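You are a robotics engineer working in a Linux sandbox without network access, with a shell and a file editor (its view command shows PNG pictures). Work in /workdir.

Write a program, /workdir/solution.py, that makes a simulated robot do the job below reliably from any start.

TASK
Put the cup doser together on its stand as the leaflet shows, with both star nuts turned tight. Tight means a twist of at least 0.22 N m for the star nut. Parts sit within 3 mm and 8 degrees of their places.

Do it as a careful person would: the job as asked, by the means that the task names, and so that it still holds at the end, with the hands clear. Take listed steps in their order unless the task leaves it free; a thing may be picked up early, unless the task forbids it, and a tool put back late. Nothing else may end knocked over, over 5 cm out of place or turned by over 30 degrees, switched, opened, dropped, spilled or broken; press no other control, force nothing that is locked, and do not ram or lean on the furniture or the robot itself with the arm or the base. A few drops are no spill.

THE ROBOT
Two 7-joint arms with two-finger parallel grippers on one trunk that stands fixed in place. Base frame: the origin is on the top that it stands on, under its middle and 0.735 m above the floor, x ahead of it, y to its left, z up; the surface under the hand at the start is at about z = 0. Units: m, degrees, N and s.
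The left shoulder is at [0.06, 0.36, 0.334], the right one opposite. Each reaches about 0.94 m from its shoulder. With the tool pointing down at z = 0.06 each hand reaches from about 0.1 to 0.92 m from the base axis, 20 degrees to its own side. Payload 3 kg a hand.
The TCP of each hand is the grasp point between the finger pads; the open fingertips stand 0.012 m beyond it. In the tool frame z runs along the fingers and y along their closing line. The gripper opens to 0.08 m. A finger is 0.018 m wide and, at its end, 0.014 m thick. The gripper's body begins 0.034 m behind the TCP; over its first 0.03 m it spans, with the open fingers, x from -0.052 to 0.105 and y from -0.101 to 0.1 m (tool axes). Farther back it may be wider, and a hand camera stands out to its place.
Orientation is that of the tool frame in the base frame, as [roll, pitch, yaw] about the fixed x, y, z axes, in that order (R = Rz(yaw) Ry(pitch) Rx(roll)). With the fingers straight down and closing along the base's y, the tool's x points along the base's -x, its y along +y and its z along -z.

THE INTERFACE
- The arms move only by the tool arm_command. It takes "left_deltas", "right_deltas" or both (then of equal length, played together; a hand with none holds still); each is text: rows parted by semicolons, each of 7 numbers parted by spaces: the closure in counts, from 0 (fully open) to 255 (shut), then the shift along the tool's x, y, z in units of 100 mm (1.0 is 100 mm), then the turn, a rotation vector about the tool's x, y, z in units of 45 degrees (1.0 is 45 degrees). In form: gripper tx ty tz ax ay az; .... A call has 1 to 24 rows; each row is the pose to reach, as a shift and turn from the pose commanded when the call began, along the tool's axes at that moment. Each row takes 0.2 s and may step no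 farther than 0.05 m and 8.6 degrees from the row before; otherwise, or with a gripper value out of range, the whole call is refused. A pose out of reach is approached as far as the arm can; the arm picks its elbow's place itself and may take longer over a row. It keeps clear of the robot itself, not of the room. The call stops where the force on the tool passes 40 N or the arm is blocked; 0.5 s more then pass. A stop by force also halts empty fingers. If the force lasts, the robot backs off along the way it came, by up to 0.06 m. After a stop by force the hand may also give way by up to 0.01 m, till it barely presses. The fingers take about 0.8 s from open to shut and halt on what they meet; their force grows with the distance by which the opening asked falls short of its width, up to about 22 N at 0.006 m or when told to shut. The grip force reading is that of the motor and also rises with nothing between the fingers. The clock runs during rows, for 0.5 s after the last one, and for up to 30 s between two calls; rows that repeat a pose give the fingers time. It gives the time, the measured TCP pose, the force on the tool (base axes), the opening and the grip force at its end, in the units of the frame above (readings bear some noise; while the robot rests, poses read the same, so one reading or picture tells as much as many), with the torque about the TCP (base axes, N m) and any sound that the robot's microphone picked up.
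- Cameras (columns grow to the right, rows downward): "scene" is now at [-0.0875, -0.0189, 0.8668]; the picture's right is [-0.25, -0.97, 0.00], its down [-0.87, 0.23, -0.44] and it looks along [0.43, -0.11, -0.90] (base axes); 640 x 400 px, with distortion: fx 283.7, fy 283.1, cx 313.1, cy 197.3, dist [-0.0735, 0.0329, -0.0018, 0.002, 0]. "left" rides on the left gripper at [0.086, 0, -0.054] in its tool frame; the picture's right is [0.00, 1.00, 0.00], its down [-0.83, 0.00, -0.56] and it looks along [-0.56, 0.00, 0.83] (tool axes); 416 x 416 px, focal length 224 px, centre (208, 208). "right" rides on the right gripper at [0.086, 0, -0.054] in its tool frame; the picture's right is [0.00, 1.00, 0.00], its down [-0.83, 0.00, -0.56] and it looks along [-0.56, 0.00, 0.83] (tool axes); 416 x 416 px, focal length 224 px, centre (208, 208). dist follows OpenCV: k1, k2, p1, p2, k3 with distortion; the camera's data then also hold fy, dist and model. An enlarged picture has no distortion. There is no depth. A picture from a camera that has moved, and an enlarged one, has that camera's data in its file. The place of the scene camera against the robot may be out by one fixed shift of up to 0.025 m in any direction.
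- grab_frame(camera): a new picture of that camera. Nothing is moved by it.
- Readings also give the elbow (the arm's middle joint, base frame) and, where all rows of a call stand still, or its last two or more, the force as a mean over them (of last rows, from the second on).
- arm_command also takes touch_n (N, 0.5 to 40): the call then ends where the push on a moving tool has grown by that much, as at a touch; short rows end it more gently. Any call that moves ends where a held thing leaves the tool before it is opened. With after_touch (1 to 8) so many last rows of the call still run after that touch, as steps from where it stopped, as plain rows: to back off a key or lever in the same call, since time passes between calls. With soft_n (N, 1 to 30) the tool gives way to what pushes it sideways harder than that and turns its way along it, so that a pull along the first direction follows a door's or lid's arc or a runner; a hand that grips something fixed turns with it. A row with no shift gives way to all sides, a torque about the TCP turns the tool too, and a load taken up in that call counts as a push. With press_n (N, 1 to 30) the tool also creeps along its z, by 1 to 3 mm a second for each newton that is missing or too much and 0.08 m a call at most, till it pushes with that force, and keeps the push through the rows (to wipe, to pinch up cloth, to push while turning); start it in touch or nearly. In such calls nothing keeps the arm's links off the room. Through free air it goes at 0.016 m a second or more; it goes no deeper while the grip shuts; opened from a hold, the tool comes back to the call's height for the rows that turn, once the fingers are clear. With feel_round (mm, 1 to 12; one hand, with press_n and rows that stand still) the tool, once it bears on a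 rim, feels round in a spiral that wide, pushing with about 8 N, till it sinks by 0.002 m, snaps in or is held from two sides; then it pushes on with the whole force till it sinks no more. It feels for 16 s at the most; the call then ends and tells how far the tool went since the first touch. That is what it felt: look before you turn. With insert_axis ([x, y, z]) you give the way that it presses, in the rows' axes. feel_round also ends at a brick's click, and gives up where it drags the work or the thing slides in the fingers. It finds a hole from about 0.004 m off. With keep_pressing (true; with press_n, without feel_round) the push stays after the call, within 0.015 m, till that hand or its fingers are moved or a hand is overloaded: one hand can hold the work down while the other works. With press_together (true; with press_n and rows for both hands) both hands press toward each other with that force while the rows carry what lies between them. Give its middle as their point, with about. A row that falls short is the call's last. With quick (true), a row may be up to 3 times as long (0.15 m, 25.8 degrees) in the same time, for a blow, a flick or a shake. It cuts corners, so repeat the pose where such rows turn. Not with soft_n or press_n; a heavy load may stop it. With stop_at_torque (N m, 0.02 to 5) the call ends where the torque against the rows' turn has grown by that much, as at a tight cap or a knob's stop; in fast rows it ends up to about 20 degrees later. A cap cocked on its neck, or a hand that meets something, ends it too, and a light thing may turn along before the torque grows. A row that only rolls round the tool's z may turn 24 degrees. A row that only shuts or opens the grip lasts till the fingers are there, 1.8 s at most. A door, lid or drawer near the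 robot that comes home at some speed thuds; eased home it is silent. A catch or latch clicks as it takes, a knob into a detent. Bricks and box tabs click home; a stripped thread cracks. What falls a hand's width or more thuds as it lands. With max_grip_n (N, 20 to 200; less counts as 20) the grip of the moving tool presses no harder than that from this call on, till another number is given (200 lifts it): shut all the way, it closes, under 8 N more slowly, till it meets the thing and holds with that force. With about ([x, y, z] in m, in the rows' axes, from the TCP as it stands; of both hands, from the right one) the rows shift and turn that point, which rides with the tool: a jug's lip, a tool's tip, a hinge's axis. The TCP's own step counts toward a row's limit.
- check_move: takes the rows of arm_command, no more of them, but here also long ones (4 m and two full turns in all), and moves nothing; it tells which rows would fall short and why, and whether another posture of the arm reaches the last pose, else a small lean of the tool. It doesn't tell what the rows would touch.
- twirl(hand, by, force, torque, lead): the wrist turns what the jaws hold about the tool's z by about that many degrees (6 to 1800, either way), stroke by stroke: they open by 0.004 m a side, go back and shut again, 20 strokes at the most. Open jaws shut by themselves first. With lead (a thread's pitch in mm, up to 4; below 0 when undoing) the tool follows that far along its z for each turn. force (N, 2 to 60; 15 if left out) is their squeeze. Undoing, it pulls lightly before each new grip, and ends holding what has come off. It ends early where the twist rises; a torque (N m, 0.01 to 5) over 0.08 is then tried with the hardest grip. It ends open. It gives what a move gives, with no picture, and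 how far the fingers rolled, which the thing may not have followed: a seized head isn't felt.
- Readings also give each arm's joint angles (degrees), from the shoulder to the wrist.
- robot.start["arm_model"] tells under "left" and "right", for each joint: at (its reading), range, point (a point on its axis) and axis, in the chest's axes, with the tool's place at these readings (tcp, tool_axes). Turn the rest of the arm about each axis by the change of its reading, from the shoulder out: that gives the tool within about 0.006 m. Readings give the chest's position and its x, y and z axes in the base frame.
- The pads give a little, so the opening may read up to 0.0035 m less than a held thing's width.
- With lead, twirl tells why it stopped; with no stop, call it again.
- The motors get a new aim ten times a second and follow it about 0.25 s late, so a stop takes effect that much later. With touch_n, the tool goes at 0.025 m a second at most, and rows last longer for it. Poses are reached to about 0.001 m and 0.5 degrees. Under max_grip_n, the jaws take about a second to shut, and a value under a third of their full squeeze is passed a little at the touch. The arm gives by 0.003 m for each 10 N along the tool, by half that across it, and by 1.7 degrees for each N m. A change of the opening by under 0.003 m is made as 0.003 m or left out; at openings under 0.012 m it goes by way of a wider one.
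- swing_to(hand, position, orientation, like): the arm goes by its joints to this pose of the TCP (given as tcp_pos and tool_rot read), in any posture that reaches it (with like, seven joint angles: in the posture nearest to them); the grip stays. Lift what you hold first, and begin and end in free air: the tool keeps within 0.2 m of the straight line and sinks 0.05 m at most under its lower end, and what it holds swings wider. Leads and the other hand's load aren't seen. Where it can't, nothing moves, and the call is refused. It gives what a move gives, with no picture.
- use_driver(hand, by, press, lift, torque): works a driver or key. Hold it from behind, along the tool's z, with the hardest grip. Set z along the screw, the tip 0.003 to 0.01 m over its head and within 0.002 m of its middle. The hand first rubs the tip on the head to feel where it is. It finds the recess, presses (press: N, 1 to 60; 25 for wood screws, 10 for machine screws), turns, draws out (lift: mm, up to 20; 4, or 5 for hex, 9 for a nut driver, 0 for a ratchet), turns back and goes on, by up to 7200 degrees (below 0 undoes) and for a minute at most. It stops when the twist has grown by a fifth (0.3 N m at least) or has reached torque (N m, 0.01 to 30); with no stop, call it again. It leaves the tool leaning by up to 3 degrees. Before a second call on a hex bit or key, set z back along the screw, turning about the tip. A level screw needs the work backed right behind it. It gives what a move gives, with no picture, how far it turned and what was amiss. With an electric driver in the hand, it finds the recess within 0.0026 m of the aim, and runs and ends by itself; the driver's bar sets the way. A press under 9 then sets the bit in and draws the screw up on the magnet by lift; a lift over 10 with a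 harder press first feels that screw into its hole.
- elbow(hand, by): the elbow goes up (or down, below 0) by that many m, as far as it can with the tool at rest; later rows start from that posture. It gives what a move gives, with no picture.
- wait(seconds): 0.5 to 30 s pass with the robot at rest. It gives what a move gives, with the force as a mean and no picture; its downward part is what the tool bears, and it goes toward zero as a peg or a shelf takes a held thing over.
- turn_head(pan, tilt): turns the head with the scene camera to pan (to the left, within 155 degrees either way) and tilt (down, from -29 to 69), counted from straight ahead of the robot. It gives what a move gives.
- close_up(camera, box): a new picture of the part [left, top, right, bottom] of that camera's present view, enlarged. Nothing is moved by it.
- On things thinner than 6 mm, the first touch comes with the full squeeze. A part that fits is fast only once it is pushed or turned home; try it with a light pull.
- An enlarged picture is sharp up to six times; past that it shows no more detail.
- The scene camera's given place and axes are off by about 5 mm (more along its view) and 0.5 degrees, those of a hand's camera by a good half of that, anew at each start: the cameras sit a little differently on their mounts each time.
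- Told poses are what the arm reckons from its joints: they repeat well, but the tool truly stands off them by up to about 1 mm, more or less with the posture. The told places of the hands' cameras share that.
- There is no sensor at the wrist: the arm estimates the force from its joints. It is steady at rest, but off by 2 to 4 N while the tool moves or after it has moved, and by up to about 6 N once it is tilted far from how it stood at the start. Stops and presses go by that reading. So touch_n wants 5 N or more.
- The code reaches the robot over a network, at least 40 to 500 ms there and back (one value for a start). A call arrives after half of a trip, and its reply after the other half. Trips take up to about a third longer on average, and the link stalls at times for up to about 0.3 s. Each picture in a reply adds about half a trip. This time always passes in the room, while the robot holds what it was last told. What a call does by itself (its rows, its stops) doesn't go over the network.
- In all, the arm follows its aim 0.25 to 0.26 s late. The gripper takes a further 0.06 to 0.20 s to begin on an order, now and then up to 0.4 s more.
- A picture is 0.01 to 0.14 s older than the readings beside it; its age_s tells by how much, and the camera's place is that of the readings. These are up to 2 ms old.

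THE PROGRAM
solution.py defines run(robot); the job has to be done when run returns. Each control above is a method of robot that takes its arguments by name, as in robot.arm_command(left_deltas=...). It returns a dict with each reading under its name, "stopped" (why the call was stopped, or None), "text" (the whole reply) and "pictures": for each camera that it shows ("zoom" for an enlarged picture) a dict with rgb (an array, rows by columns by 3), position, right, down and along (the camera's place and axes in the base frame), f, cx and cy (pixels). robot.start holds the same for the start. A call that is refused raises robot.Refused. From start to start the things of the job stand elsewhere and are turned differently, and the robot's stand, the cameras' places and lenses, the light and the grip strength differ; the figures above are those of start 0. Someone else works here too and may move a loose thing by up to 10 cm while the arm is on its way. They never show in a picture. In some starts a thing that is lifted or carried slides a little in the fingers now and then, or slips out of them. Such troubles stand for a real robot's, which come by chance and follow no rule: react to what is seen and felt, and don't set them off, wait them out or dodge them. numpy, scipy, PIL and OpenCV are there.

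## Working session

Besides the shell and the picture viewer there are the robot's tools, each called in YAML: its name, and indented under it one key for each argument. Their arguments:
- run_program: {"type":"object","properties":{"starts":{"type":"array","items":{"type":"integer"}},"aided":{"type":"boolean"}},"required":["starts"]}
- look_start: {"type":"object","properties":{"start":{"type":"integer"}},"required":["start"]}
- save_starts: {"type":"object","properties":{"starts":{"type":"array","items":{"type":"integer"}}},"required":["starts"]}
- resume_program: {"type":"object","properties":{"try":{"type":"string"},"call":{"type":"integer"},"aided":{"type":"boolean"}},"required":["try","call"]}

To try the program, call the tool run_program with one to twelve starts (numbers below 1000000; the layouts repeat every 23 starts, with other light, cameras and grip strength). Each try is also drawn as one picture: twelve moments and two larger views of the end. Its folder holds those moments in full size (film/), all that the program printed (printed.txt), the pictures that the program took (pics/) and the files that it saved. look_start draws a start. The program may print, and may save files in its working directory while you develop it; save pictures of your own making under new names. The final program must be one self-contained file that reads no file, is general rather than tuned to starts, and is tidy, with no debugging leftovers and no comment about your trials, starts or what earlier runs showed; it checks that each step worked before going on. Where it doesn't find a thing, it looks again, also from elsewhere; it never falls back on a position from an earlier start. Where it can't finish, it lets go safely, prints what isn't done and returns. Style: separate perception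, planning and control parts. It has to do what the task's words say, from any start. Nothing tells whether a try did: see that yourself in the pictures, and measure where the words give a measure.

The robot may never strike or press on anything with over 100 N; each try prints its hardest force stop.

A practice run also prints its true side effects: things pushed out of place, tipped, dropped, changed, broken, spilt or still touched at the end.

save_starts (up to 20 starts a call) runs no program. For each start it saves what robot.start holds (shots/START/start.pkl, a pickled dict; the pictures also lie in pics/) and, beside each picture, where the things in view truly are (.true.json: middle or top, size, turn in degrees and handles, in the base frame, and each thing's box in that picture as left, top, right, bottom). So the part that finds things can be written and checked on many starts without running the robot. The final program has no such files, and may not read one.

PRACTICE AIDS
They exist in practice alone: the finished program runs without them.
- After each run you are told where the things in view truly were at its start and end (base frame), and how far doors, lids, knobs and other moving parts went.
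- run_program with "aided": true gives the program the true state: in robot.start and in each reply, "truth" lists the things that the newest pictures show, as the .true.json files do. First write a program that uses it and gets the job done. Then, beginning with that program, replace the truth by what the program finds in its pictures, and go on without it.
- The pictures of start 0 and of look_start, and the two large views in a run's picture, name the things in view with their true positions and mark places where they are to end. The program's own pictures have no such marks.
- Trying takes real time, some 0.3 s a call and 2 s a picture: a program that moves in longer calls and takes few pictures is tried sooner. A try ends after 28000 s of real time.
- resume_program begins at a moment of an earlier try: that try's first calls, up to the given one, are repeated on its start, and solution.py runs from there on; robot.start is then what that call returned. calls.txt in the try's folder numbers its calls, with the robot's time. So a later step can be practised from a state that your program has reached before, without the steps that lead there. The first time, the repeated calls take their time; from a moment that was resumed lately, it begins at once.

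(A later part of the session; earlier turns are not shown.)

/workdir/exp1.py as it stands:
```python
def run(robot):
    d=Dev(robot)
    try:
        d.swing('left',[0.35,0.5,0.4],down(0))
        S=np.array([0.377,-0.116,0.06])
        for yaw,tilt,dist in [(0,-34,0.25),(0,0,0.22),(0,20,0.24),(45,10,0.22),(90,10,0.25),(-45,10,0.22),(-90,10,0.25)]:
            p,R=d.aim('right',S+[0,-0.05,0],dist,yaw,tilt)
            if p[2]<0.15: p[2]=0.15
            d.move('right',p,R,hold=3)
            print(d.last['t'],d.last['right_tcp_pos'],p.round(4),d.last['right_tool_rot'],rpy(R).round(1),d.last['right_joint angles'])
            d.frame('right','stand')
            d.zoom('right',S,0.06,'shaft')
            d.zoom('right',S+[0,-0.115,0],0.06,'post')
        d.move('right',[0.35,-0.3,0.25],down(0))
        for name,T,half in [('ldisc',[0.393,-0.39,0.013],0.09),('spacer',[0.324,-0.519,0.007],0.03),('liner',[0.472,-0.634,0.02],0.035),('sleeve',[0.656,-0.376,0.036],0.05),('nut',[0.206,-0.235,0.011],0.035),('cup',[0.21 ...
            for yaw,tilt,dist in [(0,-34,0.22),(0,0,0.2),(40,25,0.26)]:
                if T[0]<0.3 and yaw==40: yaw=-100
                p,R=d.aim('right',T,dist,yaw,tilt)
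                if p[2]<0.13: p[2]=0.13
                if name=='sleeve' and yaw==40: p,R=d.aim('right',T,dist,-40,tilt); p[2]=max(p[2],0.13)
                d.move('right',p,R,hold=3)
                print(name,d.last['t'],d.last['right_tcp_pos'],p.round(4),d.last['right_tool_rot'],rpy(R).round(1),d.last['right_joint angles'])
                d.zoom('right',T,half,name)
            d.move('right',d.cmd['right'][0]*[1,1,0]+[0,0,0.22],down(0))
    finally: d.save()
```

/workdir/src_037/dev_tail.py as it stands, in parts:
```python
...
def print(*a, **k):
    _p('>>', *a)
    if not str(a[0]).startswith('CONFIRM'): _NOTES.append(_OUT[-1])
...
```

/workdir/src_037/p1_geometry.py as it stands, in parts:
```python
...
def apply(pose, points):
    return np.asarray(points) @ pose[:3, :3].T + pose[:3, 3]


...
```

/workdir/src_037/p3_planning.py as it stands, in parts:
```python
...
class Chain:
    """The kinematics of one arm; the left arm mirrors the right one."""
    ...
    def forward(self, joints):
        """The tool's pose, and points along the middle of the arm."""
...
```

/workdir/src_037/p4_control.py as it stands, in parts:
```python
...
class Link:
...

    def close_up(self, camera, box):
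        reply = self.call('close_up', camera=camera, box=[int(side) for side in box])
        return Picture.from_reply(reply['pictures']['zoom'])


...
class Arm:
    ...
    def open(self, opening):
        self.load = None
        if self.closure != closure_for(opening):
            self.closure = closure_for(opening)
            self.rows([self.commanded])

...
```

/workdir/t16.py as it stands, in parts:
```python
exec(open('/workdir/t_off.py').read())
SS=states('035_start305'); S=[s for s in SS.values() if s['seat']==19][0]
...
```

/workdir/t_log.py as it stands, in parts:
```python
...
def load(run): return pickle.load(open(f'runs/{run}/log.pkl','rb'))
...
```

```bash
cd /workdir; sed -n '/==== 8 /,$p' runs/037_start329/dev.txt | grep -v "  fit p\|locate p" | cut -c1-330 | head -40
```

```text
[346] fit_part ==== 8 dosing cup t=602.2 real=740 cpu=103
[346] relocate dosing cup [0.201, 0.414] t=602.2 real=744 cpu=106
[350]   swung True left 1 [ 28.6  16.1 -45.8 150.7  10.5  71.4 -10.1] dq [ 46.   5. -43.  -0.  10.   1. -10.] elbow off 0.067 err 0.0008 0.17
[365]   swung True left 4 [-60.6   5.6 -31.1  95.2   2.7  79.9  -1.8] dq [ 29.   1. -31.   0.   3.  -0.  -2.] elbow off 0.013 err 0.0011 0.30
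[377]   swung True right 2 [ 48.3  67.3  38.6  59.9  -5.8  60.7 -90.9] dq [ -9.   5.  16.  -0. -18.  -0.   7.] elbow off 0.032 err 0.0004 0.22
[379] grip right dosing cup [0.202, 0.413] cost 10.0 tilt 30 q [ 48.3  67.3  38.6  59.9  -5.8  60.7 -90.9] t=661.1 real=791 cpu=117
[384]   call arm_command right {} stopped: stopped in row 4 (left hand): the arm was blocked (arm near the other arm) [0.2153, 0.4089, 0.048] F [1.6, 0.9, -1.1] T [-0.11, 0.05, 0.23] w 0.029 {'t': 672.7}
[384] >> Trying again: the right hand was stopped on its way.
[385]   extra {'t': 676.8, 'right hand out of reach, approached as far as the arm can': 'row 4 (row 4: the arm would meet the other arm; short by 0.017 m and 0.0 degrees)'}
[386] fit_part ==== 8 dosing cup t=678.9 real=803 cpu=118
[386] line_up right nudge -0.3 w 0.029 held [10.6629  0.0292 33.8656] t=678.9 real=803 cpu=118
[386] put_down  t=678.9 real=803 cpu=118
[387]   extra {'right hand would fall short': 'row 1, 2, 3, 4 (row 1: the arm would meet the other arm; short by 0.004 m and 1.0 degrees; no clear posture reaches the last pose from here; it does with the tool turned by [13.0, -4.0, -7.0] degrees about the base axes)'}
[387] REFUSED swing_to was refused: it found no way there; nothing moved {'hand': 'right', 'position': array([0.21 , 0.392, 0.126]), 'like': array([ 37.632,  87.232,  79.924,  58.349, -53.448,  76.022, -74.96 ]), 'orientation': array([177.559,  29.077, -15.81 ])}
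[387]   swung False right 2 [ 37.9  96.9  93.2  56.5 -69.4  77.1 -69.2] dq [ -1.  50.  65. -33. -82.  28.  30.] elbow off 0.204 err 0.1685 9.96
[387]   ROUTE exhausted 2.6 [ 38.  97.  93.  56. -69.  77. -69.] [-90.   5.   0.  95.   0.  80.   0.] [0.0181, 0.03]
[387] retreat RETREAT t=678.9 real=813 cpu=121
[388]   extra {'t': 683.9, 'right hand out of reach, approached as far as the arm can': 'row 1 (row 1: the arm would meet the other arm; short by 0.019 m and 0.0 degrees)'}
[388] REFUSED swing_to was refused: it found no way there; nothing moved {'hand': 'right', 'position': array([ 0.06 , -0.95 ,  0.449]), 'like': array([-90.,   5.,   0.,  95.,   0.,  80.,   0.]), 'orientation': array([180.,   0.,  90.])}
[388] >> Trying again: the right arm cannot get out of the way.
[388] fit_part ==== 8 dosing cup t=683.9 real=817 cpu=121
[388] line_up right nudge -0.3 w 0.029 held [10.6629  0.0292 33.8656] t=683.9 real=817 cpu=121
[388] put_down  t=683.9 real=817 cpu=121
[389]   extra {'right hand would fall short': 'row 1, 2, 3, 4 (row 1: the arm would meet the other arm; short by 0.005 m and 2.0 degrees; no clear posture reaches the last pose from here; it does with the tool turned by [13.0, -3.0, -7.0] degrees about the base axes)'}
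[389] REFUSED swing_to was refused: it found no way there; nothing moved {'hand': 'right', 'position': array([0.209, 0.386, 0.127]), 'like': array([ 39.068,  86.982,  80.498,  56.154, -54.351,  80.507, -77.96 ]), 'orientation': array([176.205,  27.503, -12.289])}
[389]   swung False right 2 [ 37.9  96.9  93.2  56.5 -69.4  77.1 -69.2] dq [ -7.  41.  68. -12. -75.   4.  51.] elbow off 0.151 err 0.1667 20.06
[389]   ROUTE exhausted 2.2 [ 38.  97.  93.  56. -69.  77. -69.] [-90.   5.   0.  95.   0.  80.   0.] [0.0181, 0.03]
[389] retreat RETREAT t=683.9 real=821 cpu=124
[390]   extra {'t': 688.4, 'right hand out of reach, approached as far as the arm can': 'row 1 (row 1: the arm would meet the other arm; short by 0.019 m and 0.0 degrees)'}
[390] REFUSED swing_to was refused: it found no way there; nothing moved {'hand': 'right', 'position': array([ 0.06 , -0.95 ,  0.449]), 'like': array([-90.,   5.,   0.,  95.,   0.,  80.,   0.]), 'orientation': array([180.,   0.,  90.])}
[390] >> Trying again: the right arm cannot get out of the way.
[390] fit_part ==== 8 dosing cup t=688.4 real=824 cpu=124
[390] line_up right nudge -0.3 w 0.029 held [10.6629  0.0292 33.8656] t=688.4 real=824 cpu=124
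[390] put_down  t=688.4 real=824 cpu=124
[391]   extra {'right hand would fall short': 'row 1, 2, 3, 4 (row 1: the arm would meet the other arm; short by 0.004 m and 1.0 degrees; no clear posture reaches the last pose from here; it does with the tool turned by [13.0, -4.0, -7.0] degrees about the base axes)'}
[391] REFUSED swing_to was refused: it found no way there; nothing moved {'hand': 'right', 'position': array([0.21 , 0.392, 0.126]), 'like': array([ 37.632,  87.232,  79.924,  58.349, -53.448,  76.022, -74.96 ]), 'orientation': array([177.559,  29.077, -15.81 ])}
[391]   swung False right 2 [ 37.9  96.9  93.2  56.5 -69.4  77.1 -69.2] dq [ -1.  50.  65. -33. -82.  28.  30.] elbow off 0.204 err 0.1686 9.96
[391]   ROUTE exhausted 2.1 [ 38.  97.  93.  56. -69.  77. -69.] [-90.   5.   0.  95.   0.  80.   0.] [0.0181, 0.03]
[391] retreat RETREAT t=688.4 real=829 cpu=127
[392]   extra {'t': 692.9, 'right hand out of reach, approached as far as the arm can': 'row 1 (row 1: the arm would meet the other arm; short by 0.019 m and 0.0 degrees)'}
```

```bash
cd /workdir && sed -n '/==== 2 /,$p' runs/037_start330/dev.txt | grep -v "swung\|locate p.*sight" | cut -c1-200 | head -95
```

```text
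[98] fit_part ==== 2 cup disc t=203.9 real=379 cpu=58
[103] grip right cup disc [0.427, 0.187] cost 41.7 tilt 0 q [ 46.8  35.6  10.2 101.5  -8.2  43.8 -33.4] t=210.1 real=384 cpu=59
[108] line_up right nudge -0.3 w 0.0416 held [ 0.2213  0.0454 27.1978] t=221.8 real=391 cpu=59
[112]   fit p25 measure_load cup disc sup 0.70 shown 0.85 col 0.91 d [0.23 0.51 0.78] r [ 0.07 -0.01  0.  ]
[112]   locate p25 measure_load cup disc sup 0.70 shown 0.85 col 0.91 d [0.13 0.3  0.93] r [0.05 0.   0.02]
[112]   fit p25 sight_seat stand sup 0.74 shown 0.34 d [-0.01 -0.19 -0.26] r [ 0.03 -0.05 -0.06]
[114]   fit p26 measure_load cup disc sup 0.70 shown 0.85 col 0.90 d [-0.02 -0.03  0.08] r [-0.01 -0.01  0.08]
[114]   locate p26 measure_load cup disc sup 0.70 shown 0.85 col 0.90 d [-0.03 -0.05  0.09] r [-0.01 -0.01  0.08]
[114]   fit p26 sight_seat stand sup 0.77 shown 0.18 d [-0.14 -0.1  -0.32] r [-0.01 -0.03  0.08]
[117] enter seated 52.0 short 24.0 t=233.5 real=400 cpu=60
[118]   pushed 6  to 109.0 at 109.1 F [0.5, -0.7, -1.5]
[119]   pushed 14  to 76.0 at 75.7 F [1.4, -1.3, -3.9]
[122]   fit p27 sight_seat stand sup 0.69 shown 0.53 d [ 0.14  0.3  -0.11] r [ 0.   -0.05 -0.08]
[122] HEIGHT cup disc -0.1 tcp 0.1722
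[122] fit_part ==== 3 dosing cup t=243.0 real=407 cpu=60
[127] grip right dosing cup [0.106, 0.069] cost 12.3 tilt 0 q [ 57.    6.6  25.6 150.3  -7.1  24.  -90.8] t=252.1 real=415 cpu=62
[132] line_up right nudge -0.3 w 0.0294 held [-0.5321 -0.0336 38.1001] t=263.2 real=421 cpu=62
[136]   fit p30 measure_load dosing cup sup 0.61 shown 0.85 col 0.32 d [-0.39 -0.23  0.09] r [ 0.42 -0.2   0.05]
[136]   locate p30 measure_load dosing cup sup 0.63 shown 0.85 col 0.32 d [-0.02  0.6  -0.25] r [ 0.89 -0.34  4.91]
[136]   fit p30 sight_seat cup disc sup 0.76 shown 0.71 col 0.95 d [0.3  0.16 0.27] r [ 0.01 -0.   -0.01]
[138]   fit p31 measure_load dosing cup sup 0.66 shown 0.85 col 0.35 d [ 0.23 -0.14 -0.07] r [ 0.21 -0.16 -0.03]
[138]   locate p31 measure_load dosing cup sup 0.66 shown 0.85 col 0.35 d [ 0.53  0.2  -0.27] r [ 0.34 -0.36 -2.41]
[138]   fit p31 sight_seat cup disc sup 0.63 shown 0.13 col 0.78 d [-0.23 -0.36  0.41] r [ 0.01 -0.   -0.04]
[141] enter seated 56.0 short 0.0 t=278.9 real=435 cpu=62
[142]   pushed 6  to 62.5 at 62.4 F [1.5, -1.6, -0.1]
[143]   pushed 14  to 56.0 at 56.3 F [0.0, 0.4, 1.1]
[146]   fit p32 sight_seat cup disc sup 0.72 shown 0.77 col 0.94 d [-0.12  0.47  0.17] r [ 0.01  0.   -0.73]
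[146] HEIGHT dosing cup -1.9 tcp 0.1828
[146] fit_part ==== 4 dosing cup t=287.1 real=443 cpu=63
[164]   locate p33 calibrate stand sup 0.47 shown 0.65 d [6.93 1.06 4.26] r [-0.01 -0.85 -1.45]
[164]   fit p33 calibrate stand sup 0.47 shown 0.66 d [ 0.4  -0.17  0.44] r [-0.13 -0.15  0.04]
[166]   locate p34 calibrate stand sup 0.47 shown 0.54 d [-8.36  4.49  4.65] r [ 0.08 -0.27  1.33]
[166]   fit p34 calibrate stand sup 0.48 shown 0.54 d [1.15 0.74 3.07] r [ 0.55 -0.91  0.2 ]
[168]   locate p35 calibrate stand sup 0.45 shown 0.62 d [-5.55 -5.72  4.23] r [0.28 0.11 1.26]
[168]   fit p35 calibrate stand sup 0.45 shown 0.63 d [-0.3   0.25  0.5 ] r [ 0.14  0.11 -0.01]
[168] calibrated [ 3.2362 -3.0469  5.9101] [-1.193  -0.8253  0.2844] [ 0.3909 -0.0893  0.    ] -90.827091904914
[173] grip left dosing cup [0.488, 0.419] cost 7.6 tilt 0 q [ 36.3   8.9 -41.7 149.2  14.4  24.9 -48.2] t=341.4 real=483 cpu=67
[178] line_up left nudge -0.3 w 0.0286 held [ 0.4322  0.0336 38.9003] t=352.1 real=489 cpu=67
[182]   fit p38 measure_load dosing cup sup 0.47 shown 0.85 col 0.47 d [-0.31  0.44  0.5 ] r [-0.06  0.04 -0.02]
[182]   locate p38 measure_load dosing cup sup 0.57 shown 0.87 col 0.47 d [-1.42  0.75  2.6 ] r [-0.09 -1.92 -2.02]
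[182]   fit p38 sight_seat cup disc sup 0.70 shown 0.34 col 0.88 d [-1.26  0.57  0.78] r [ 0.01 -0.02 -0.02]
[186]   fit p39 measure_load dosing cup sup 0.66 shown 0.85 col 0.46 d [-0.24 -0.17  0.29] r [-0.05 -0.19 -0.16]
[186]   locate p39 measure_load dosing cup sup 0.64 shown 0.85 col 0.46 d [-0.27 -0.22  0.41] r [-0.25 -0.34  1.73]
[186]   fit p39 sight_seat cup disc sup 0.71 shown 0.36 col 0.88 d [0.43 0.1  1.07] r [ 0.01 -0.02 -0.06]
[188]   fit p40 measure_load dosing cup sup 0.69 shown 0.88 col 0.58 d [-0.33  0.06  0.24] r [-0.03 -0.08 -0.09]
[188]   locate p40 measure_load dosing cup sup 0.69 shown 0.87 col 0.58 d [-0.23  0.01  0.24] r [-0.16 -0.09  2.57]
[188]   fit p40 sight_seat cup disc sup 0.44 shown 0.10 col 0.75 d [-0.32  0.   -0.04] r [-0.   -0.   -1.26]
[191] enter seated 53.4 short 0.0 t=370.5 real=512 cpu=68
[192]   pushed 6  to 59.9 at 69.6 F [-0.7, -2.5, 0.2]
[193] line_up left nudge -1.1 w 0.0286 held [ 2.441   0.6173 35.7682] t=374.1 real=517 cpu=68
[197]   fit p41 measure_load dosing cup sup 0.66 shown 0.85 col 0.45 d [ 0.01 -0.15  0.09] r [-0.05 -0.02 -0.15]
[197]   locate p41 measure_load dosing cup sup 0.63 shown 0.84 col 0.46 d [ 0.41 -0.2  -0.12] r [-0.15 -0.06  2.41]
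[197]   fit p41 sight_seat cup disc sup 0.73 shown 0.37 col 0.89 d [0.12 0.14 0.93] r [ 0.   -0.02  1.  ]
[199]   fit p42 measure_load dosing cup sup 0.72 shown 0.85 col 0.61 d [-0.17  0.01  0.11] r [-0.01 -0.02 -0.04]
[199]   locate p42 measure_load dosing cup sup 0.72 shown 0.85 col 0.61 d [ 0.09 -0.02 -0.02] r [-0.09  0.    2.38]
[199]   fit p42 sight_seat cup disc sup 0.49 shown 0.10 col 0.74 d [-0.96 -0.06 -0.26] r [ 0.   0.  -0.7]
[202] enter seated 53.0 short 0.0 t=386.7 real=532 cpu=68
[203]   pushed 6  to 59.5 at 70.2 F [-0.1, 1.1, 1.4]
[204] line_up left nudge 0.5 w 0.0286 held [ 2.609   0.4786 35.5722] t=390.5 real=537 cpu=68
[208]   fit p43 measure_load dosing cup sup 0.66 shown 0.85 col 0.47 d [-0.07 -0.01 -0.02] r [-0.01 -0.19 -0.03]
[208]   locate p43 measure_load dosing cup sup 0.65 shown 0.84 col 0.47 d [ 0.67 -0.07 -0.38] r [-0.03 -0.38 -2.1 ]
[208]   fit p43 sight_seat cup disc sup 0.73 shown 0.37 col 0.88 d [0.68 0.16 1.07] r [ 0.   -0.02  0.43]
[210]   fit p44 measure_load dosing cup sup 0.72 shown 0.84 col 0.59 d [0.   0.05 0.03] r [ 0.02 -0.13  0.07]
[210]   locate p44 measure_load dosing cup sup 0.71 shown 0.85 col 0.59 d [ 0.47  0.02 -0.21] r [ 0.02 -0.23 -2.12]
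[210]   fit p44 sight_seat cup disc sup 0.47 shown 0.11 col 0.76 d [-0.92 -0.02 -0.23] r [ 0.    0.   -0.87]
[211] enter seated 53.0 short 0.0 t=400.8 real=549 cpu=69
[212]   pushed 6  to 59.5 at 59.3 F [0.3, 1.4, -1.4]
[215]   pushed 14  to 53.0 at 55.9 F [-0.3, 0.3, -0.1]
[218]   fit p45 sight_seat cup disc sup 0.73 shown 0.67 col 0.92 d [ 0.21 -0.16  1.05] r [ 0.01 -0.03  3.11]
[218] HEIGHT dosing cup 2.2 tcp 0.1808
[218] fit_part ==== 5 dosing cup t=412.4 real=563 cpu=69
[225] grip left dosing cup [0.217, -0.111] cost 6.1 tilt 0 q [ 77.2  14.   -5.  137.7   2.1  28.4 -49.4] t=422.6 real=571 cpu=71
[230] line_up left nudge -0.3 w 0.0292 held [-0.2495 -0.0336 38.3995] t=433.6 real=579 cpu=71
[236]   fit p48 measure_load dosing cup sup 0.48 shown 0.85 col 0.29 d [-0.83 -0.32  0.56] r [0.   0.07 0.04]
[236]   locate p48 measure_load dosing cup sup 0.51 shown 0.85 col 0.29 d [-1.34 -0.66  1.65] r [ 1.04 -0.19 -1.64]
[236]   locate p48 measure_load dosing cup sup 0.60 shown 0.81 col 0.29 d [-1.65 -1.49  2.89] r [ 1.79 -0.74 -1.7 ]
[236]   fit p48 sight_seat cup disc sup 0.72 shown 0.35 col 0.96 d [ 0.25 -0.74  1.  ] r [ 0.02 -0.01  0.1 ]
[240]   fit p49 measure_load dosing cup sup 0.61 shown 0.83 col 0.28 d [-0.07 -0.06  0.06] r [ 0.01 -0.02 -0.05]
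[240]   locate p49 measure_load dosing cup sup 0.62 shown 0.84 col 0.28 d [ 0.04  0.14 -0.06] r [-0.01 -0.07 -2.86]
[240]   fit p49 sight_seat cup disc sup 0.74 shown 0.35 col 0.96 d [-0.19 -0.02  1.26] r [ 0.02 -0.02 -0.05]
[242]   fit p50 measure_load dosing cup sup 0.66 shown 0.83 col 0.29 d [ 0.03 -0.07  0.04] r [-0.02 -0.03 -0.1 ]
[242]   locate p50 measure_load dosing cup sup 0.65 shown 0.84 col 0.29 d [ 0.25  0.27 -0.19] r [-0.06 -0.12 -2.38]
[242]   fit p50 sight_seat cup disc sup 0.49 shown 0.10 col 0.89 d [-0.4  -0.9  -0.25] r [-0.    0.   -0.74]
[245] enter seated 52.7 short 0.0 t=456.2 real=603 cpu=72
[246]   pushed 6  to 59.2 at 59.1 F [-0.4, -0.6, -3.1]
[248]   pushed 14  to 52.7 at 56.6 F [-1.4, -2.4, -0.3]
[249] line_up left nudge -1.1 w 0.0292 held [ 2.0043  0.6145 35.4069] t=464.7 real=615 cpu=72
[253]   fit p51 measure_load dosing cup sup 0.58 shown 0.84 col 0.26 d [-0.34 -0.55 -0.03] r [-0.57  0.35  0.14]
[253]   locate p51 measure_load dosing cup sup 0.60 shown 0.85 col 0.26 d [-0.42 -0.64 -0.24] r [-1.27  0.75 -2.26]
[253]   fit p51 sight_seat cup disc sup 0.77 shown 0.36 col 0.96 d [0.77 0.71 0.92] r [ 0.02 -0.02  0.06]
[255]   fit p52 measure_load dosing cup sup 0.69 shown 0.84 col 0.28 d [-0.04 -0.18  0.04] r [-0.35  0.22  0.08]
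[255]   locate p52 measure_load dosing cup sup 0.68 shown 0.84 col 0.28 d [ 0.1   0.05 -0.26] r [-0.67  0.37 -2.28]
[255]   fit p52 sight_seat cup disc sup 0.50 shown 0.10 col 0.88 d [-0.25 -0.87 -0.23] r [-0.    0.   -0.57]
[258] enter seated 52.8 short 0.0 t=477.3 real=629 cpu=73
[259]   pushed 6  to 59.3 at 59.1 F [0.5, 1.6, -2.7]
```

```bash
cd /workdir && python3 t_log.py 037_start330 v.png 33 34 35 1 2 3; grep -H "calibrated" runs/03[057]*/dev.txt | sed 's/runs.//; s/.dev.txt//; s/calibrated//' | awk '{print}' | cut -c1-120 | sed 's/  */ /g' | awk '{ $1=substr($1,1,3) substr($1,10); print }' | head -80
```

```text
030230:[26] [ 1.4222 3.0422 -1.526 ] [ 0.068 0.0774 -0.2043] [ 0.3906 -0.1901 -0. ] -90.10312635016224
030230:[54] [0.6847 2.0106 1.4216] [ 0.1277 -0.2771 0.0963] [ 0.3907 -0.1893 -0. ] -90.30173876453527
030231:[21] [-1.3965 -1.5738 3.516 ] [0.0393 0.0565 0.1674] [ 0.3901 -0.0896 -0. ] -90.11109270901811
030231:[113] [ 0.4026 0.7012 -1.5256] [-0.1879 -0.0039 -0.1388] [ 0.3905 -0.0897 0. ] -89.89652725024968
030232:[21] [-1.7623 -1.0848 -3.0378] [ 0.17 -0.1108 0.1315] [ 0.3903 -0.09 -0. ] -90.08215087997141
030232:[405] [-0.1354 -0.1645 0.504 ] [ 0.0161 -0.1342 -0.2926] [ 0.3897 -0.091 -0. ] -90.12387924963662
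030233:[23] [0.8954 0.5646 1.0256] [ 0.032 -0.0644 0.2195] [0.3402 0.0601 0. ] -90.04878030851677
030233:[51] [-0.9647 -1.4275 -0.1233] [ 0.148 0.1415 -0.1622] [ 0.3398 0.0595 -0. ] -89.81055785101793
030234:[22] [1.5258 0.3476 0.3587] [0.1463 0.0304 0.042 ] [ 0.39 0.01 -0. ] -90.16106764937643
030234:[50] [ 1.0062 -0.6062 -2.382 ] [-0.0592 -0.0691 0.0292] [ 0.3901 0.0105 -0. ] -89.94253133620654
030235:[24] [ 1.9624 0.4669 -2.5158] [ 0.1379 -0.1459 0.2877] [ 0.3907 0.1093 -0. ] -90.40698216302776
030235:[51] [1.7257 0.3446 1.0285] [-0.0638 -0.5319 0.1881] [0.3911 0.1095 0. ] -90.29091971961023
030236:[22] [ 1.2598 0.6304 -2.3221] [-0.1444 -0.2433 0.1988] [ 0.3901 0.0093 -0. ] -90.11180984184514
030236:[48] [ 2.4167 3.3725 -4.4476] [-0.2719 0.0486 -0.0794] [ 0.3914 0.01 -0. ] -90.02385803817549
030237:[24] [2.1639 0.1713 0.7428] [-0.2682 -0.2878 -0.078 ] [ 0.3905 0.1096 -0. ] -90.27901804167641
030237:[51] [ 1.9124 -1.6102 1.9446] [0.1945 0.1822 0.055 ] [0.3896 0.1101 0. ] -89.99905844055411
030238:[21] [-0.048 -1.4535 -3.6906] [-0.3063 -0.0432 0.0117] [ 0.3901 -0.0899 0. ] -90.13282461420064
030238:[172] [ 1.2684 -0.1791 0.4915] [-0.4881 0.0083 -0.2427] [ 0.3903 -0.0901 0. ] -89.89841581077016
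030239:[28] [-0.1767 1.4631 -1.8653] [ 0.1397 -0.0116 0.0147] [ 0.3897 -0.1891 -0. ] -90.17357140224192
030239:[58] [0.3194 0.9046 0.6813] [-0.0695 0.1253 -0.2978] [ 0.3902 -0.1898 -0. ] -90.03062537646527
030240:[29] [ 0.2176 2.3415 -2.1989] [0.195 0.0709 0.299 ] [ 0.3898 -0.1903 -0. ] -90.13688615279591
030240:[59] [ 2.4704 0.3252 -0.5385] [-0.2907 -0.2626 0.2636] [ 0.3901 -0.1903 -0. ] -90.2851925094176
030251:[22] [-0.1141 -1.1703 -1.8982] [ 0.0075 -0.4374 -0.036 ] [ 0.3912 0.0104 -0. ] -90.02678607244059
030251:[76] [ 3.8826 1.3338 -0.3921] [-0.0297 0.0198 0.1472] [ 0.3905 0.0102 -0. ] -90.00001853839744
035300:[21] [-1.9811 -1.9862 -4.6602] [-0.115 0.0194 0.1563] [ 0.3898 -0.0901 0. ] -90.25219215158579
035300:[47] [ 0.1876 1.1179 -5.2305] [-0.063 -0.0353 -0.0145] [ 0.3901 -0.0901 -0. ] -90.04033620438535
035301:[21] [ 0.3434 -2.4753 -2.6841] [-0.2382 -0.0812 -0.1883] [ 0.39 -0.0901 0. ] -90.12574861062227
035301:[540] [ 0.7051 0.306 -0.5168] [ 0.3799 -0.1698 0.0616] [ 0.3903 -0.0904 0. ] -90.49033456988082
035302:[23] [ 0.1307 -3.0507 -7.3644] [ 0.0909 -0.179 0.3302] [0.3402 0.0602 0. ] -90.34731836343211
035302:[54] [-2.7342 0.0482 -7.0886] [ 0.145 0.2473 -0.5558] [ 0.3399 0.0607 -0. ] -89.91635494939786
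035303:[23] [-0.0238 0.2602 4.3723] [-0.1661 -0.1501 0.1494] [0.39 0.0101 0. ] -90.24375730991797
035303:[49] [-1.7251 -2.5861 0.2739] [ 0.1085 0.0226 -0.2637] [0.3898 0.0101 0. ] -89.92453792531121
035304:[25] [2.8165 1.1637 2.1831] [ 0.1083 -0.4246 0.2829] [ 0.3901 0.1096 -0. ] -90.47317441852809
035304:[52] [0.9009 0.347 1.0201] [-0.2188 -0.1397 -0.0501] [ 0.3903 0.1093 -0. ] -90.218734719546
035305:[22] [-1.4649 1.856 -0.6367] [-0.1367 -0.4059 0.5075] [ 0.3904 0.0102 -0. ] -90.43140593849591
035305:[49] [-0.5603 0.0321 -7.1399] [ 0.0527 0.0617 -0.1508] [ 0.3903 0.0103 -0. ] -89.92683836336906
035306:[28] [-1.5013 -0.2137 -2.1048] [-0.0241 -0.3779 0.0093] [ 0.3895 0.1102 -0. ] -90.12129735695396
035306:[55] [-0.6497 -0.8993 -4.2612] [-0.4712 -0.1385 0.1247] [ 0.3902 0.1099 -0. ] -90.0424328628791
035307:[29] [ 0.0656 3.7067 -3.1711] [ 0.2174 0.0857 -0.0185] [ 0.3902 -0.0898 -0. ] -89.80526365812189
035307:[58] [ 2.8909 3.6392 -2.2171] [-0.0795 -0.0893 0.2405] [ 0.3901 -0.0904 -0. ] -90.14327423460551
035308:[28] [ 4.0145 0.4456 -0.6968] [-0.3022 0.2948 -0.3954] [ 0.3901 -0.1904 -0. ] -89.53851552786811
035308:[58] [ 1.2424 1.4703 -2.4662] [-0.2071 -0.0738 0.0067] [ 0.3905 -0.1899 -0. ] -90.02531482574848
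035309:[29] [ 0.1538 -2.6017 -0.574 ] [ 0.2585 0.0817 -0.3299] [ 0.3902 -0.1901 0. ] -89.92814739472233
035309:[59] [ 0.114 0.2276 -1.8912] [ 0.2482 -0.5324 0.2909] [ 0.3901 -0.19 -0. ] -90.36284697220049
035310:[26] [-1.0511 -2.0152 0.844 ] [-0.3633 -0.012 0.102 ] [ 0.3899 -0.19 0. ] -90.31374384811349
035310:[56] [3.6311 0.8878 4.6932] [ 0.2416 0.1784 -0.2914] [ 0.3903 -0.19 -0. ] -90.02919437897094
035311:[24] [ 2.1913 1.4689 -0.8777] [-0.237 -0.1424 0.206 ] [ 0.3896 0.2108 -0. ] -89.98203345583235
035311:[53] [ 1.2011 -0.6139 0.4235] [ 0.1141 -0.2419 0.1351] [0.39 0.2103 0. ] -90.23284571645725
037305:[22] [-1.5067 1.9113 -0.6727] [-0.1393 -0.3689 0.4741] [ 0.3902 0.0103 -0. ] -90.37062596978788
037305:[49] [-0.5137 0.2094 -6.979 ] [ 0.1032 0.0275 -0.0563] [ 0.3902 0.0103 -0. ] -90.02859840249556
037306:[28] [-1.6061 -0.038 -1.9143] [-0.0089 -0.3687 0.0297] [ 0.3895 0.11 -0. ] -90.105438727531
037306:[53] [-0.7024 -1.1471 -4.2979] [-0.5167 -0.1212 0.1456] [ 0.39 0.1101 -0. ] -90.06117674583271
037313:[32] [ 0.969 0.8363 -3.6938] [0.0016 0.2479 0.2273] [ 0.3894 -0.1896 -0. ] -90.06884754180498
037313:[62] [ 1.8359 -0.333 -7.9802] [-0.0798 -0.0976 0.0464] [ 0.3901 -0.1898 -0. ] -89.88847156923372
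037322:[24] [-1.5036 0.4935 -2.8634] [-0.0135 0.0909 -0.0792] [ 0.3909 -0.1888 -0. ] -90.05998705036842
037322:[52] [ 1.5751 -0.4757 -6.2058] [-0.0598 0.0105 -0.1441] [ 0.3905 -0.1897 -0. ] -89.86966157869578
037324:[29] [-1.3029 0.809 2.0212] [0.0229 0.1071 0.1398] [ 0.3909 -0.0901 0. ] -90.00577727442747
037324:[54] [-0.2355 3.5098 -3.0508] [-0.1948 -0.046 0.1799] [ 0.3899 -0.0897 -0. ] -90.18902650275865
037325:[23] [-3.4397 0.7451 -5.4429] [-0.0823 -0.1595 0.2697] [ 0.3402 0.0598 -0. ] -90.31732152459749
037325:[50] [-0.5221 0.92 -4.8564] [ 0.1 0.103 -0.2068] [ 0.3398 0.0601 -0. ] -89.70618769284322
037326:[22] [-1.1839 -2.8324 -2.8146] [ 0.1157 -0.2293 -0.0206] [0.3903 0.0095 0. ] -90.24576973098573
037326:[48] [ 0.7701 0.2937 -2.8661] [ 0.007 -0.0644 0.1136] [ 0.3904 0.01 -0. ] -90.11470405058265
037327:[26] [ 1.6115 -0.7383 0.2186] [ 0.2163 -0.0976 0.193 ] [0.3904 0.1099 0. ] -90.12956885832926
037327:[49] [ 1.6104 -0.1218 -5.4313] [-0.1338 0.0164 0.2412] [0.39 0.1102 0. ] -89.83840833682473
037328:[22] [ 0.7602 0.0585 -5.1278] [ 0.0369 0.1902 -0.0315] [ 0.3898 0.0096 -0. ] -89.97458034978204
037328:[48] [ 0.4333 2.1265 -5.0777] [-0.0237 -0.0339 0.064 ] [ 0.3902 0.0093 -0. ] -90.20276955340019
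037329:[25] [ 2.2578 1.4293 -4.9897] [ 0.096 -0.2756 0.3681] [ 0.39 0.1101 -0. ] -90.04565867696007
037329:[52] [ 0.6465 0.7117 -1.4414] [0.0184 0.0606 0.5502] [ 0.3902 0.109 -0. ] -90.03057186176636
037330:[24] [-2.4133 -4.2297 -1.857 ] [0.1893 0.0193 0.0326] [ 0.3905 -0.0902 0. ] -90.23563424594352
037330:[168] [ 3.2362 -3.0469 5.9101] [-1.193 -0.8253 0.2844] [ 0.3909 -0.0893 0. ] -90.827091904914
037331:[29] [ 0.9527 -2.2153 1.5826] [-0.0858 0.3089 -0.1426] [ 0.3899 -0.1904 0. ] -89.7993760377663
037331:[58] [-0.0937 -0.6971 -5.8091] [-0.212 -0.0583 0.1426] [ 0.3899 -0.1906 -0. ] -90.18704248731318
```

View /workdir/v.png

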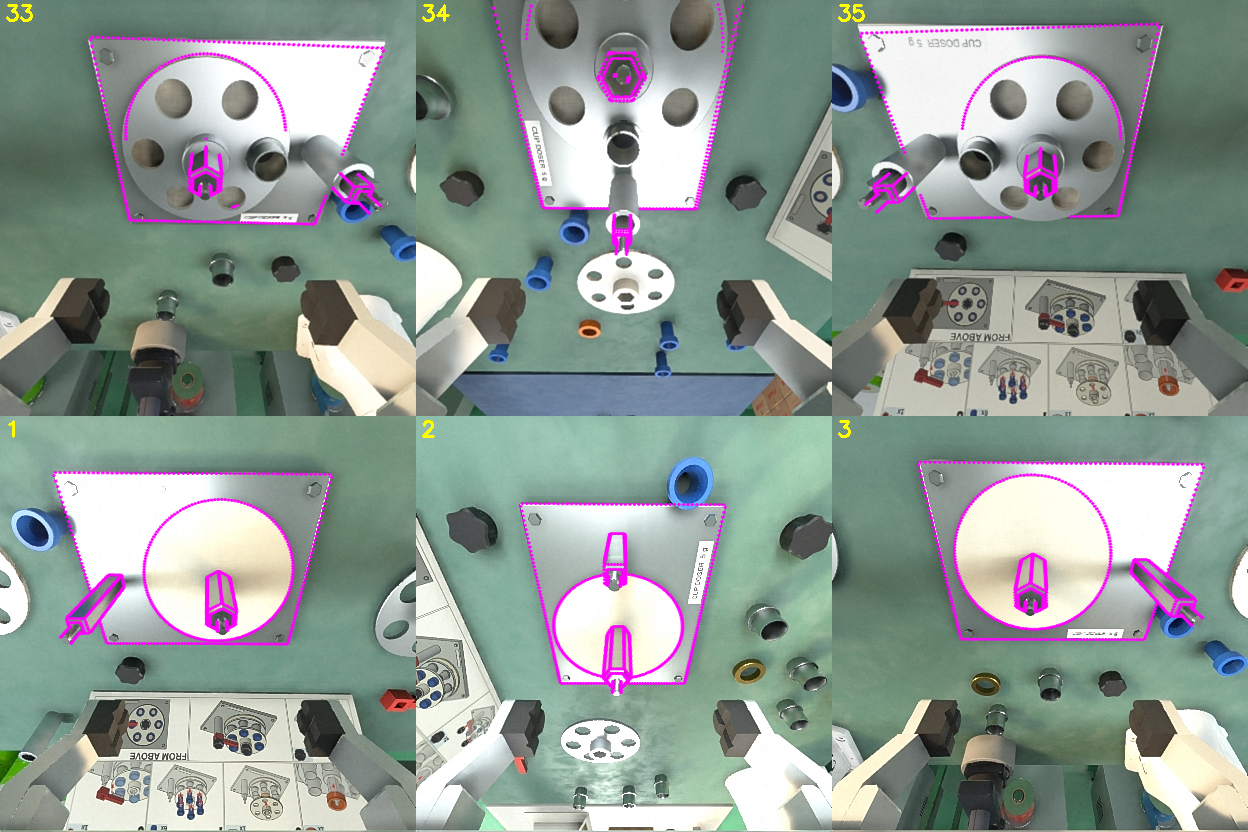

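View /workdir/runs/037_start329/film.png

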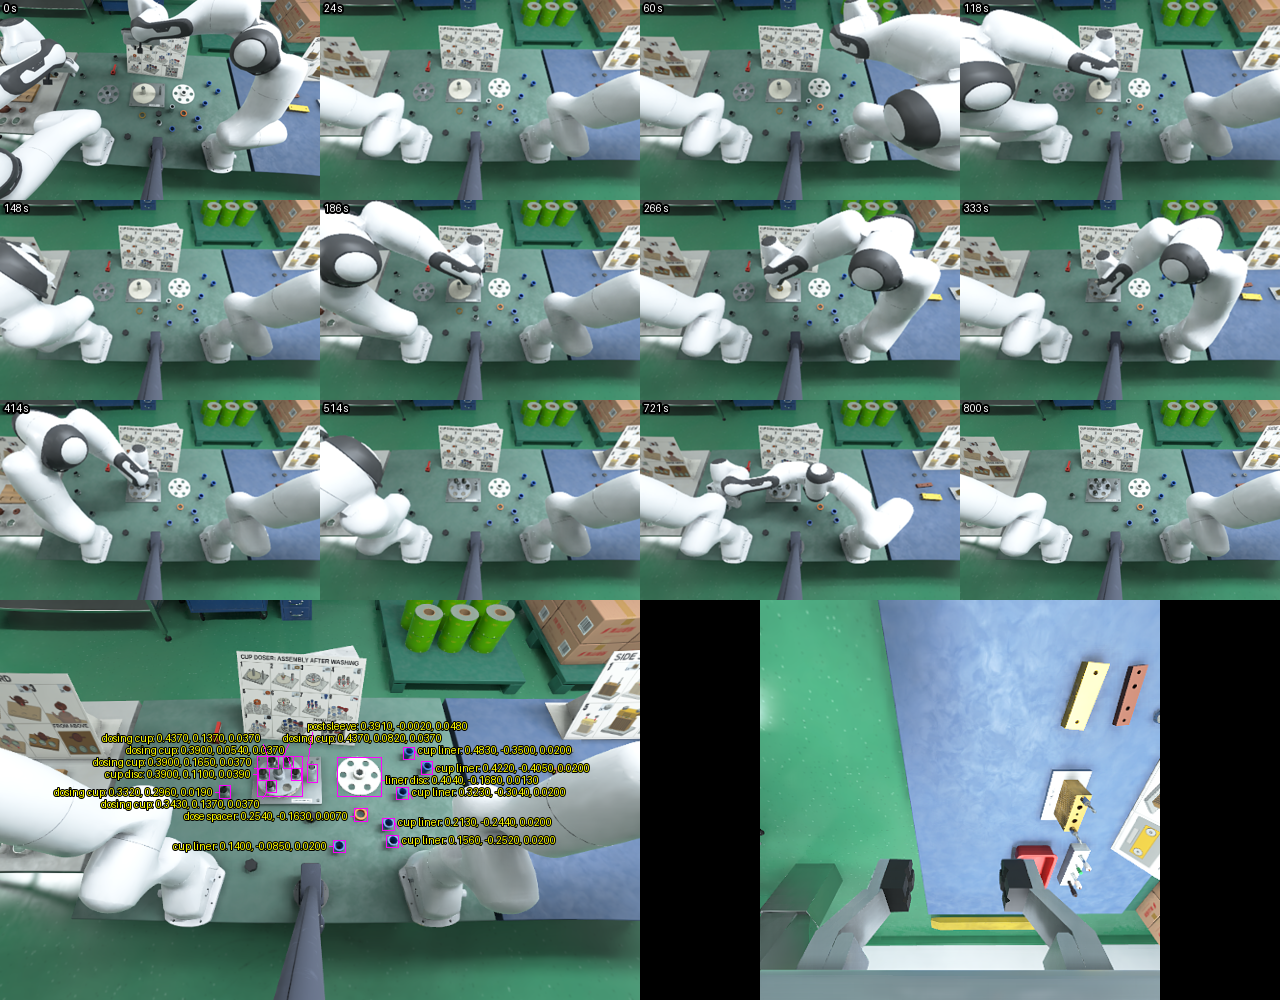

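```bash
cd /workdir && grep -H "grip .*\[0.20., 0.41" runs/03*_start{7,30,237,306,329}/dev.txt runs/02*_start7/dev.txt 2>/dev/null | cut -c1-170; python3 - <<'E'
exec(open('/workdir/t_off.py').read())
L=pickle.load(open('runs/037_start329/log.pkl','rb'))
ch=Chain('right')
for i in list(range(345,386))+list(range(412,437)):
    c,a,r=L['calls'][i]
    if 'right_tcp_pos' in r and c!='close_up' and i>=365:
        q=np.array(r['right_joint angles']); tool,links=ch.forward(q)
        hand = apply(tool, [(0, 0.07, -0.09), (0, -0.07, -0.09), (0, 0, -0.16), (0, 0, -0.22), (0, 0, -0.28)])
        o = np.vstack([links, hand]) - ch.shoulder * (1, -1, 1); o[:, 0] -= np.clip(o[:, 0], -0.105, 0.105)
        g=np.linalg.norm(o, axis=1) - np.repeat([0.16, 0.126], [len(links), len(hand)])
        print(i,c,np.array(r['right_tcp_pos']),q.round(),'elbow',links[0],'wrist',links[-1],'gap %.3f@%d'%(g.min(),g.argmin()), str(r.get('stopped'))[:60] if r.get('stopped') else '')
E
sed -n '/Not finished/,$p' runs/037_start329/dev.txt | cut -c1-260 | head -20
```

```text
runs/037_start329/dev.txt:[379] grip right dosing cup [0.202, 0.413] cost 10.0 tilt 30 q [ 48.3  67.3  38.6  59.9  -5.8  60.7 -90.9] t=661.1 real=791 cpu=117
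runs/020_start7/dev.txt:[635] grip left dosing cup [0.203, 0.413] cost 20.9 tilt 42 q [ 31.4  -1.5 -33.4 162.8 -13.8  60.1  -5.1] t=1161.5 real=3781 cpu=838
runs/022_start7/dev.txt:[391] grip right dosing cup [0.203, 0.413] cost 14.9 tilt 42 q [56.6 65.6 18.6 56.2 27.2 66.2 72.3] t=630.4 real=885 cpu=107
365 swing_to [ 0.059 -0.95   0.449] [-83.   5.  -7.  95.   1.  80.  -1.] elbow [ 0.062 -0.471  0.641] wrist [ 0.059 -0.863  0.657] gap 0.726@0 
367 arm_command [ 0.394 -0.499  0.514] [-52. -38.  16. 127.  21.  90. -20.] elbow [-0.004 -0.241  0.631] wrist [ 0.299 -0.475  0.717] gap 0.510@0 
369 arm_command [ 0.204 -0.192  0.398] [-10. -85.  27. 158.  38. 104. -38.] elbow [-0.237 -0.269  0.435] wrist [ 0.117 -0.232  0.601] gap 0.414@7 
370 swing_to [ 0.204 -0.192  0.399] [  5. -79.  21. 160.  31.  96. -27.] elbow [-0.236 -0.354  0.471] wrist [ 0.12  -0.248  0.599] gap 0.414@7 
372 arm_command [ 0.283 -0.018  0.478] [ 11. -34.  29. 126.  30.  87. -55.] elbow [-0.065 -0.344  0.635] wrist [ 0.242 -0.104  0.682] gap 0.341@7 
374 arm_command [0.33  0.222 0.389] [ 22.  19.  42.  94.  11.  71. -70.] elbow [ 0.186 -0.248  0.614] wrist [0.355 0.104 0.578] gap 0.162@7 
376 arm_command [0.251 0.396 0.108] [ 48.  67.  39.  60.  -6.  61. -91.] elbow [ 0.232 -0.09   0.396] wrist [0.317 0.278 0.289] gap 0.018@6 
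379 arm_command [0.225 0.405 0.064] [ 50.  73.  42.  58. -11.  58. -89.] elbow [ 0.226 -0.081  0.365] wrist [0.293 0.286 0.241] gap 0.015@6 
381 arm_command [0.208 0.411 0.035] [ 52.  77.  41.  55. -12.  56. -88.] elbow [ 0.215 -0.073  0.346] wrist [0.276 0.292 0.213] gap 0.017@6 
382 arm_command [0.208 0.411 0.035] [ 52.  77.  41.  55. -12.  56. -88.] elbow [ 0.215 -0.073  0.346] wrist [0.275 0.292 0.213] gap 0.017@6 
383 arm_command [0.215 0.409 0.048] [ 51.  75.  41.  56. -11.  57. -89.] elbow [ 0.22  -0.076  0.353] wrist [0.284 0.29  0.226] gap 0.016@6 stopped in row 4 (left hand): the arm was blocked (arm near 
384 arm_command [0.214 0.409 0.099] [ 39.  90.  79.  57. -54.  69. -72.] elbow [ 0.257 -0.1    0.319] wrist [0.304 0.287 0.265] gap 0.012@6 
385 arm_command [0.216 0.409 0.118] [ 38.  97.  93.  56. -69.  77. -69.] elbow [ 0.257 -0.102  0.301] wrist [0.31  0.287 0.282] gap 0.011@6 
413 arm_command [0.216 0.409 0.118] [ 38.  97.  93.  56. -69.  77. -69.] elbow [ 0.257 -0.102  0.301] wrist [0.31  0.287 0.282] gap 0.011@6 
414 swing_to [ 0.059 -0.951  0.449] [-78.   5. -12.  95.   1.  80.  -1.] elbow [ 0.065 -0.47   0.642] wrist [ 0.06  -0.862  0.655] gap 0.725@0 
415 swing_to [ 0.06  -0.95   0.449] [-78.   5. -12.  95.   1.  80.  -1.] elbow [ 0.065 -0.469  0.642] wrist [ 0.061 -0.862  0.656] gap 0.724@0 
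417 arm_command [ 0.304 -0.336  0.324] [-21. -63.  17. 167.  25.  79. -52.] elbow [-0.162 -0.248  0.546] wrist [ 0.219 -0.343  0.532] gap 0.495@0 
418 arm_command [ 0.298 -0.329  0.318] [-20. -65.  17. 168.  26.  79. -52.] elbow [-0.169 -0.252  0.54 ] wrist [ 0.214 -0.338  0.526] gap 0.498@0 
419 swing_to [ 0.298 -0.33   0.318] [ -2. -62.   2. 169.  12.  74. -39.] elbow [-0.182 -0.351  0.553] wrist [ 0.21  -0.358  0.523] gap 0.534@7 
421 arm_command [ 0.454 -0.067  0.317] [ 21.  -8.  12. 129.  12.  61. -69.] elbow [ 0.09  -0.33   0.658] wrist [ 0.401 -0.13   0.526] gap 0.381@7 
423 arm_command [0.337 0.291 0.126] [ 38.  47.  29.  89.  12.  49. -99.] elbow [ 0.256 -0.156  0.497] wrist [0.372 0.171 0.313] gap 0.121@6 
425 arm_command [0.337 0.292 0.041] [  39.   56.   28.   86.   10.   43. -101.] elbow [ 0.27  -0.137  0.448] wrist [0.37  0.173 0.23 ] gap 0.136@6 
426 arm_command [0.337 0.292 0.035] [  40.   57.   28.   86.   10.   43. -101.] elbow [ 0.271 -0.136  0.444] wrist [0.37  0.174 0.224] gap 0.138@6 stopped in row 7 (right hand): the force on the tool changed
427 arm_command [0.337 0.292 0.035] [  40.   57.   28.   86.   10.   43. -101.] elbow [ 0.271 -0.136  0.443] wrist [0.369 0.174 0.223] gap 0.138@6 
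428 arm_command [0.336 0.291 0.125] [ 37.  47.  30.  90.  10.  48. -98.] elbow [ 0.26  -0.158  0.496] wrist [0.373 0.169 0.311] gap 0.123@6 
430 arm_command [ 0.455 -0.072  0.313] [ 16.  -8.  17. 130.  13.  61. -70.] elbow [ 0.089 -0.327  0.658] wrist [ 0.402 -0.133  0.523] gap 0.386@7 
432 arm_command [ 0.299 -0.331  0.315] [ -3. -62.   1. 170.  13.  73. -40.] elbow [-0.181 -0.347  0.554] wrist [ 0.21  -0.363  0.518] gap 0.538@7 
434 arm_command [ 0.072 -0.948  0.448] [-54.   6. -37.  96.   4.  80.  -3.] elbow [ 0.077 -0.467  0.642] wrist [ 0.073 -0.859  0.655] gap 0.722@0 
435 arm_command [ 0.061 -0.951  0.448] [-55.   6. -37.  95.   4.  80.  -3.] elbow [ 0.077 -0.47   0.641] wrist [ 0.065 -0.863  0.655] gap 0.725@0 
436 swing_to [ 0.06  -0.951  0.448] [-87.   5.  -3.  95.   0.  80.  -0.] elbow [ 0.061 -0.47   0.641] wrist [ 0.06  -0.863  0.655] gap 0.725@0 
[412] >> Not finished: the right arm cannot get out of the way. Still to be fitted: dosing cup, dose spacer, liner disc, cup liner, cup liner, cup liner, cup liner, cup liner, cup liner, scraper, star nut, star nut.
[412] put_down  t=739.8 real=925 cpu=159
[413]   extra {'right hand would fall short': 'row 1, 2, 3, 4 (row 1: the arm would meet the other arm; short by 0.004 m and 1.0 degrees; no clear posture reaches the last pose from here; it does with the tool turned by [13.0, -4.0, -7.0] degrees about the bas
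[413] REFUSED swing_to was refused: it found no way there; nothing moved {'hand': 'right', 'position': array([0.21 , 0.392, 0.126]), 'like': array([ 37.632,  87.232,  79.924,  58.349, -53.448,  76.022, -74.96 ]), 'orientation': array([177.559,  29.077, -15.81 
[413]   swung False right 2 [ 37.9  96.9  93.2  56.5 -69.4  77.1 -69.2] dq [ -1.  50.  65. -33. -82.  28.  30.] elbow off 0.204 err 0.1686 9.96
[413]   ROUTE exhausted 2.2 [ 38.  97.  93.  56. -69.  77. -69.] [-90.   5.   0.  95.   0.  80.   0.] [0.0181, 0.03]
[413] retreat RETREAT t=739.8 real=929 cpu=162
[414]   extra {'t': 744.4, 'right hand out of reach, approached as far as the arm can': 'row 1 (row 1: the arm would meet the other arm; short by 0.019 m and 0.0 degrees)'}
[424]   swung True right 2 [ 37.9  47.   29.3  89.2  11.5  48.9 -98.7] dq [-1.  0.  1. -0. -1.  0.  1.] elbow off 0.003 err 0.0008 0.14
[427]   call arm_command right {'touch_n': 5} stopped: stopped in row 7 (right hand): the force on the tool changed by as much as was asked [0.3369, 0.2923, 0.035] F [-0.7, 0.6, 2.5] T [-0.15, -0.08, 0.09] w 0.029 {'t': 780.4}
[436]   swung True right 2 [-54.7   6.3 -37.4  95.    4.1  79.9  -2.8] dq [ 35.   1. -37.   0.   4.  -0.  -3.] elbow off 0.017 err 0.0013 0.22
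[437] END real 980 cpu 162
```

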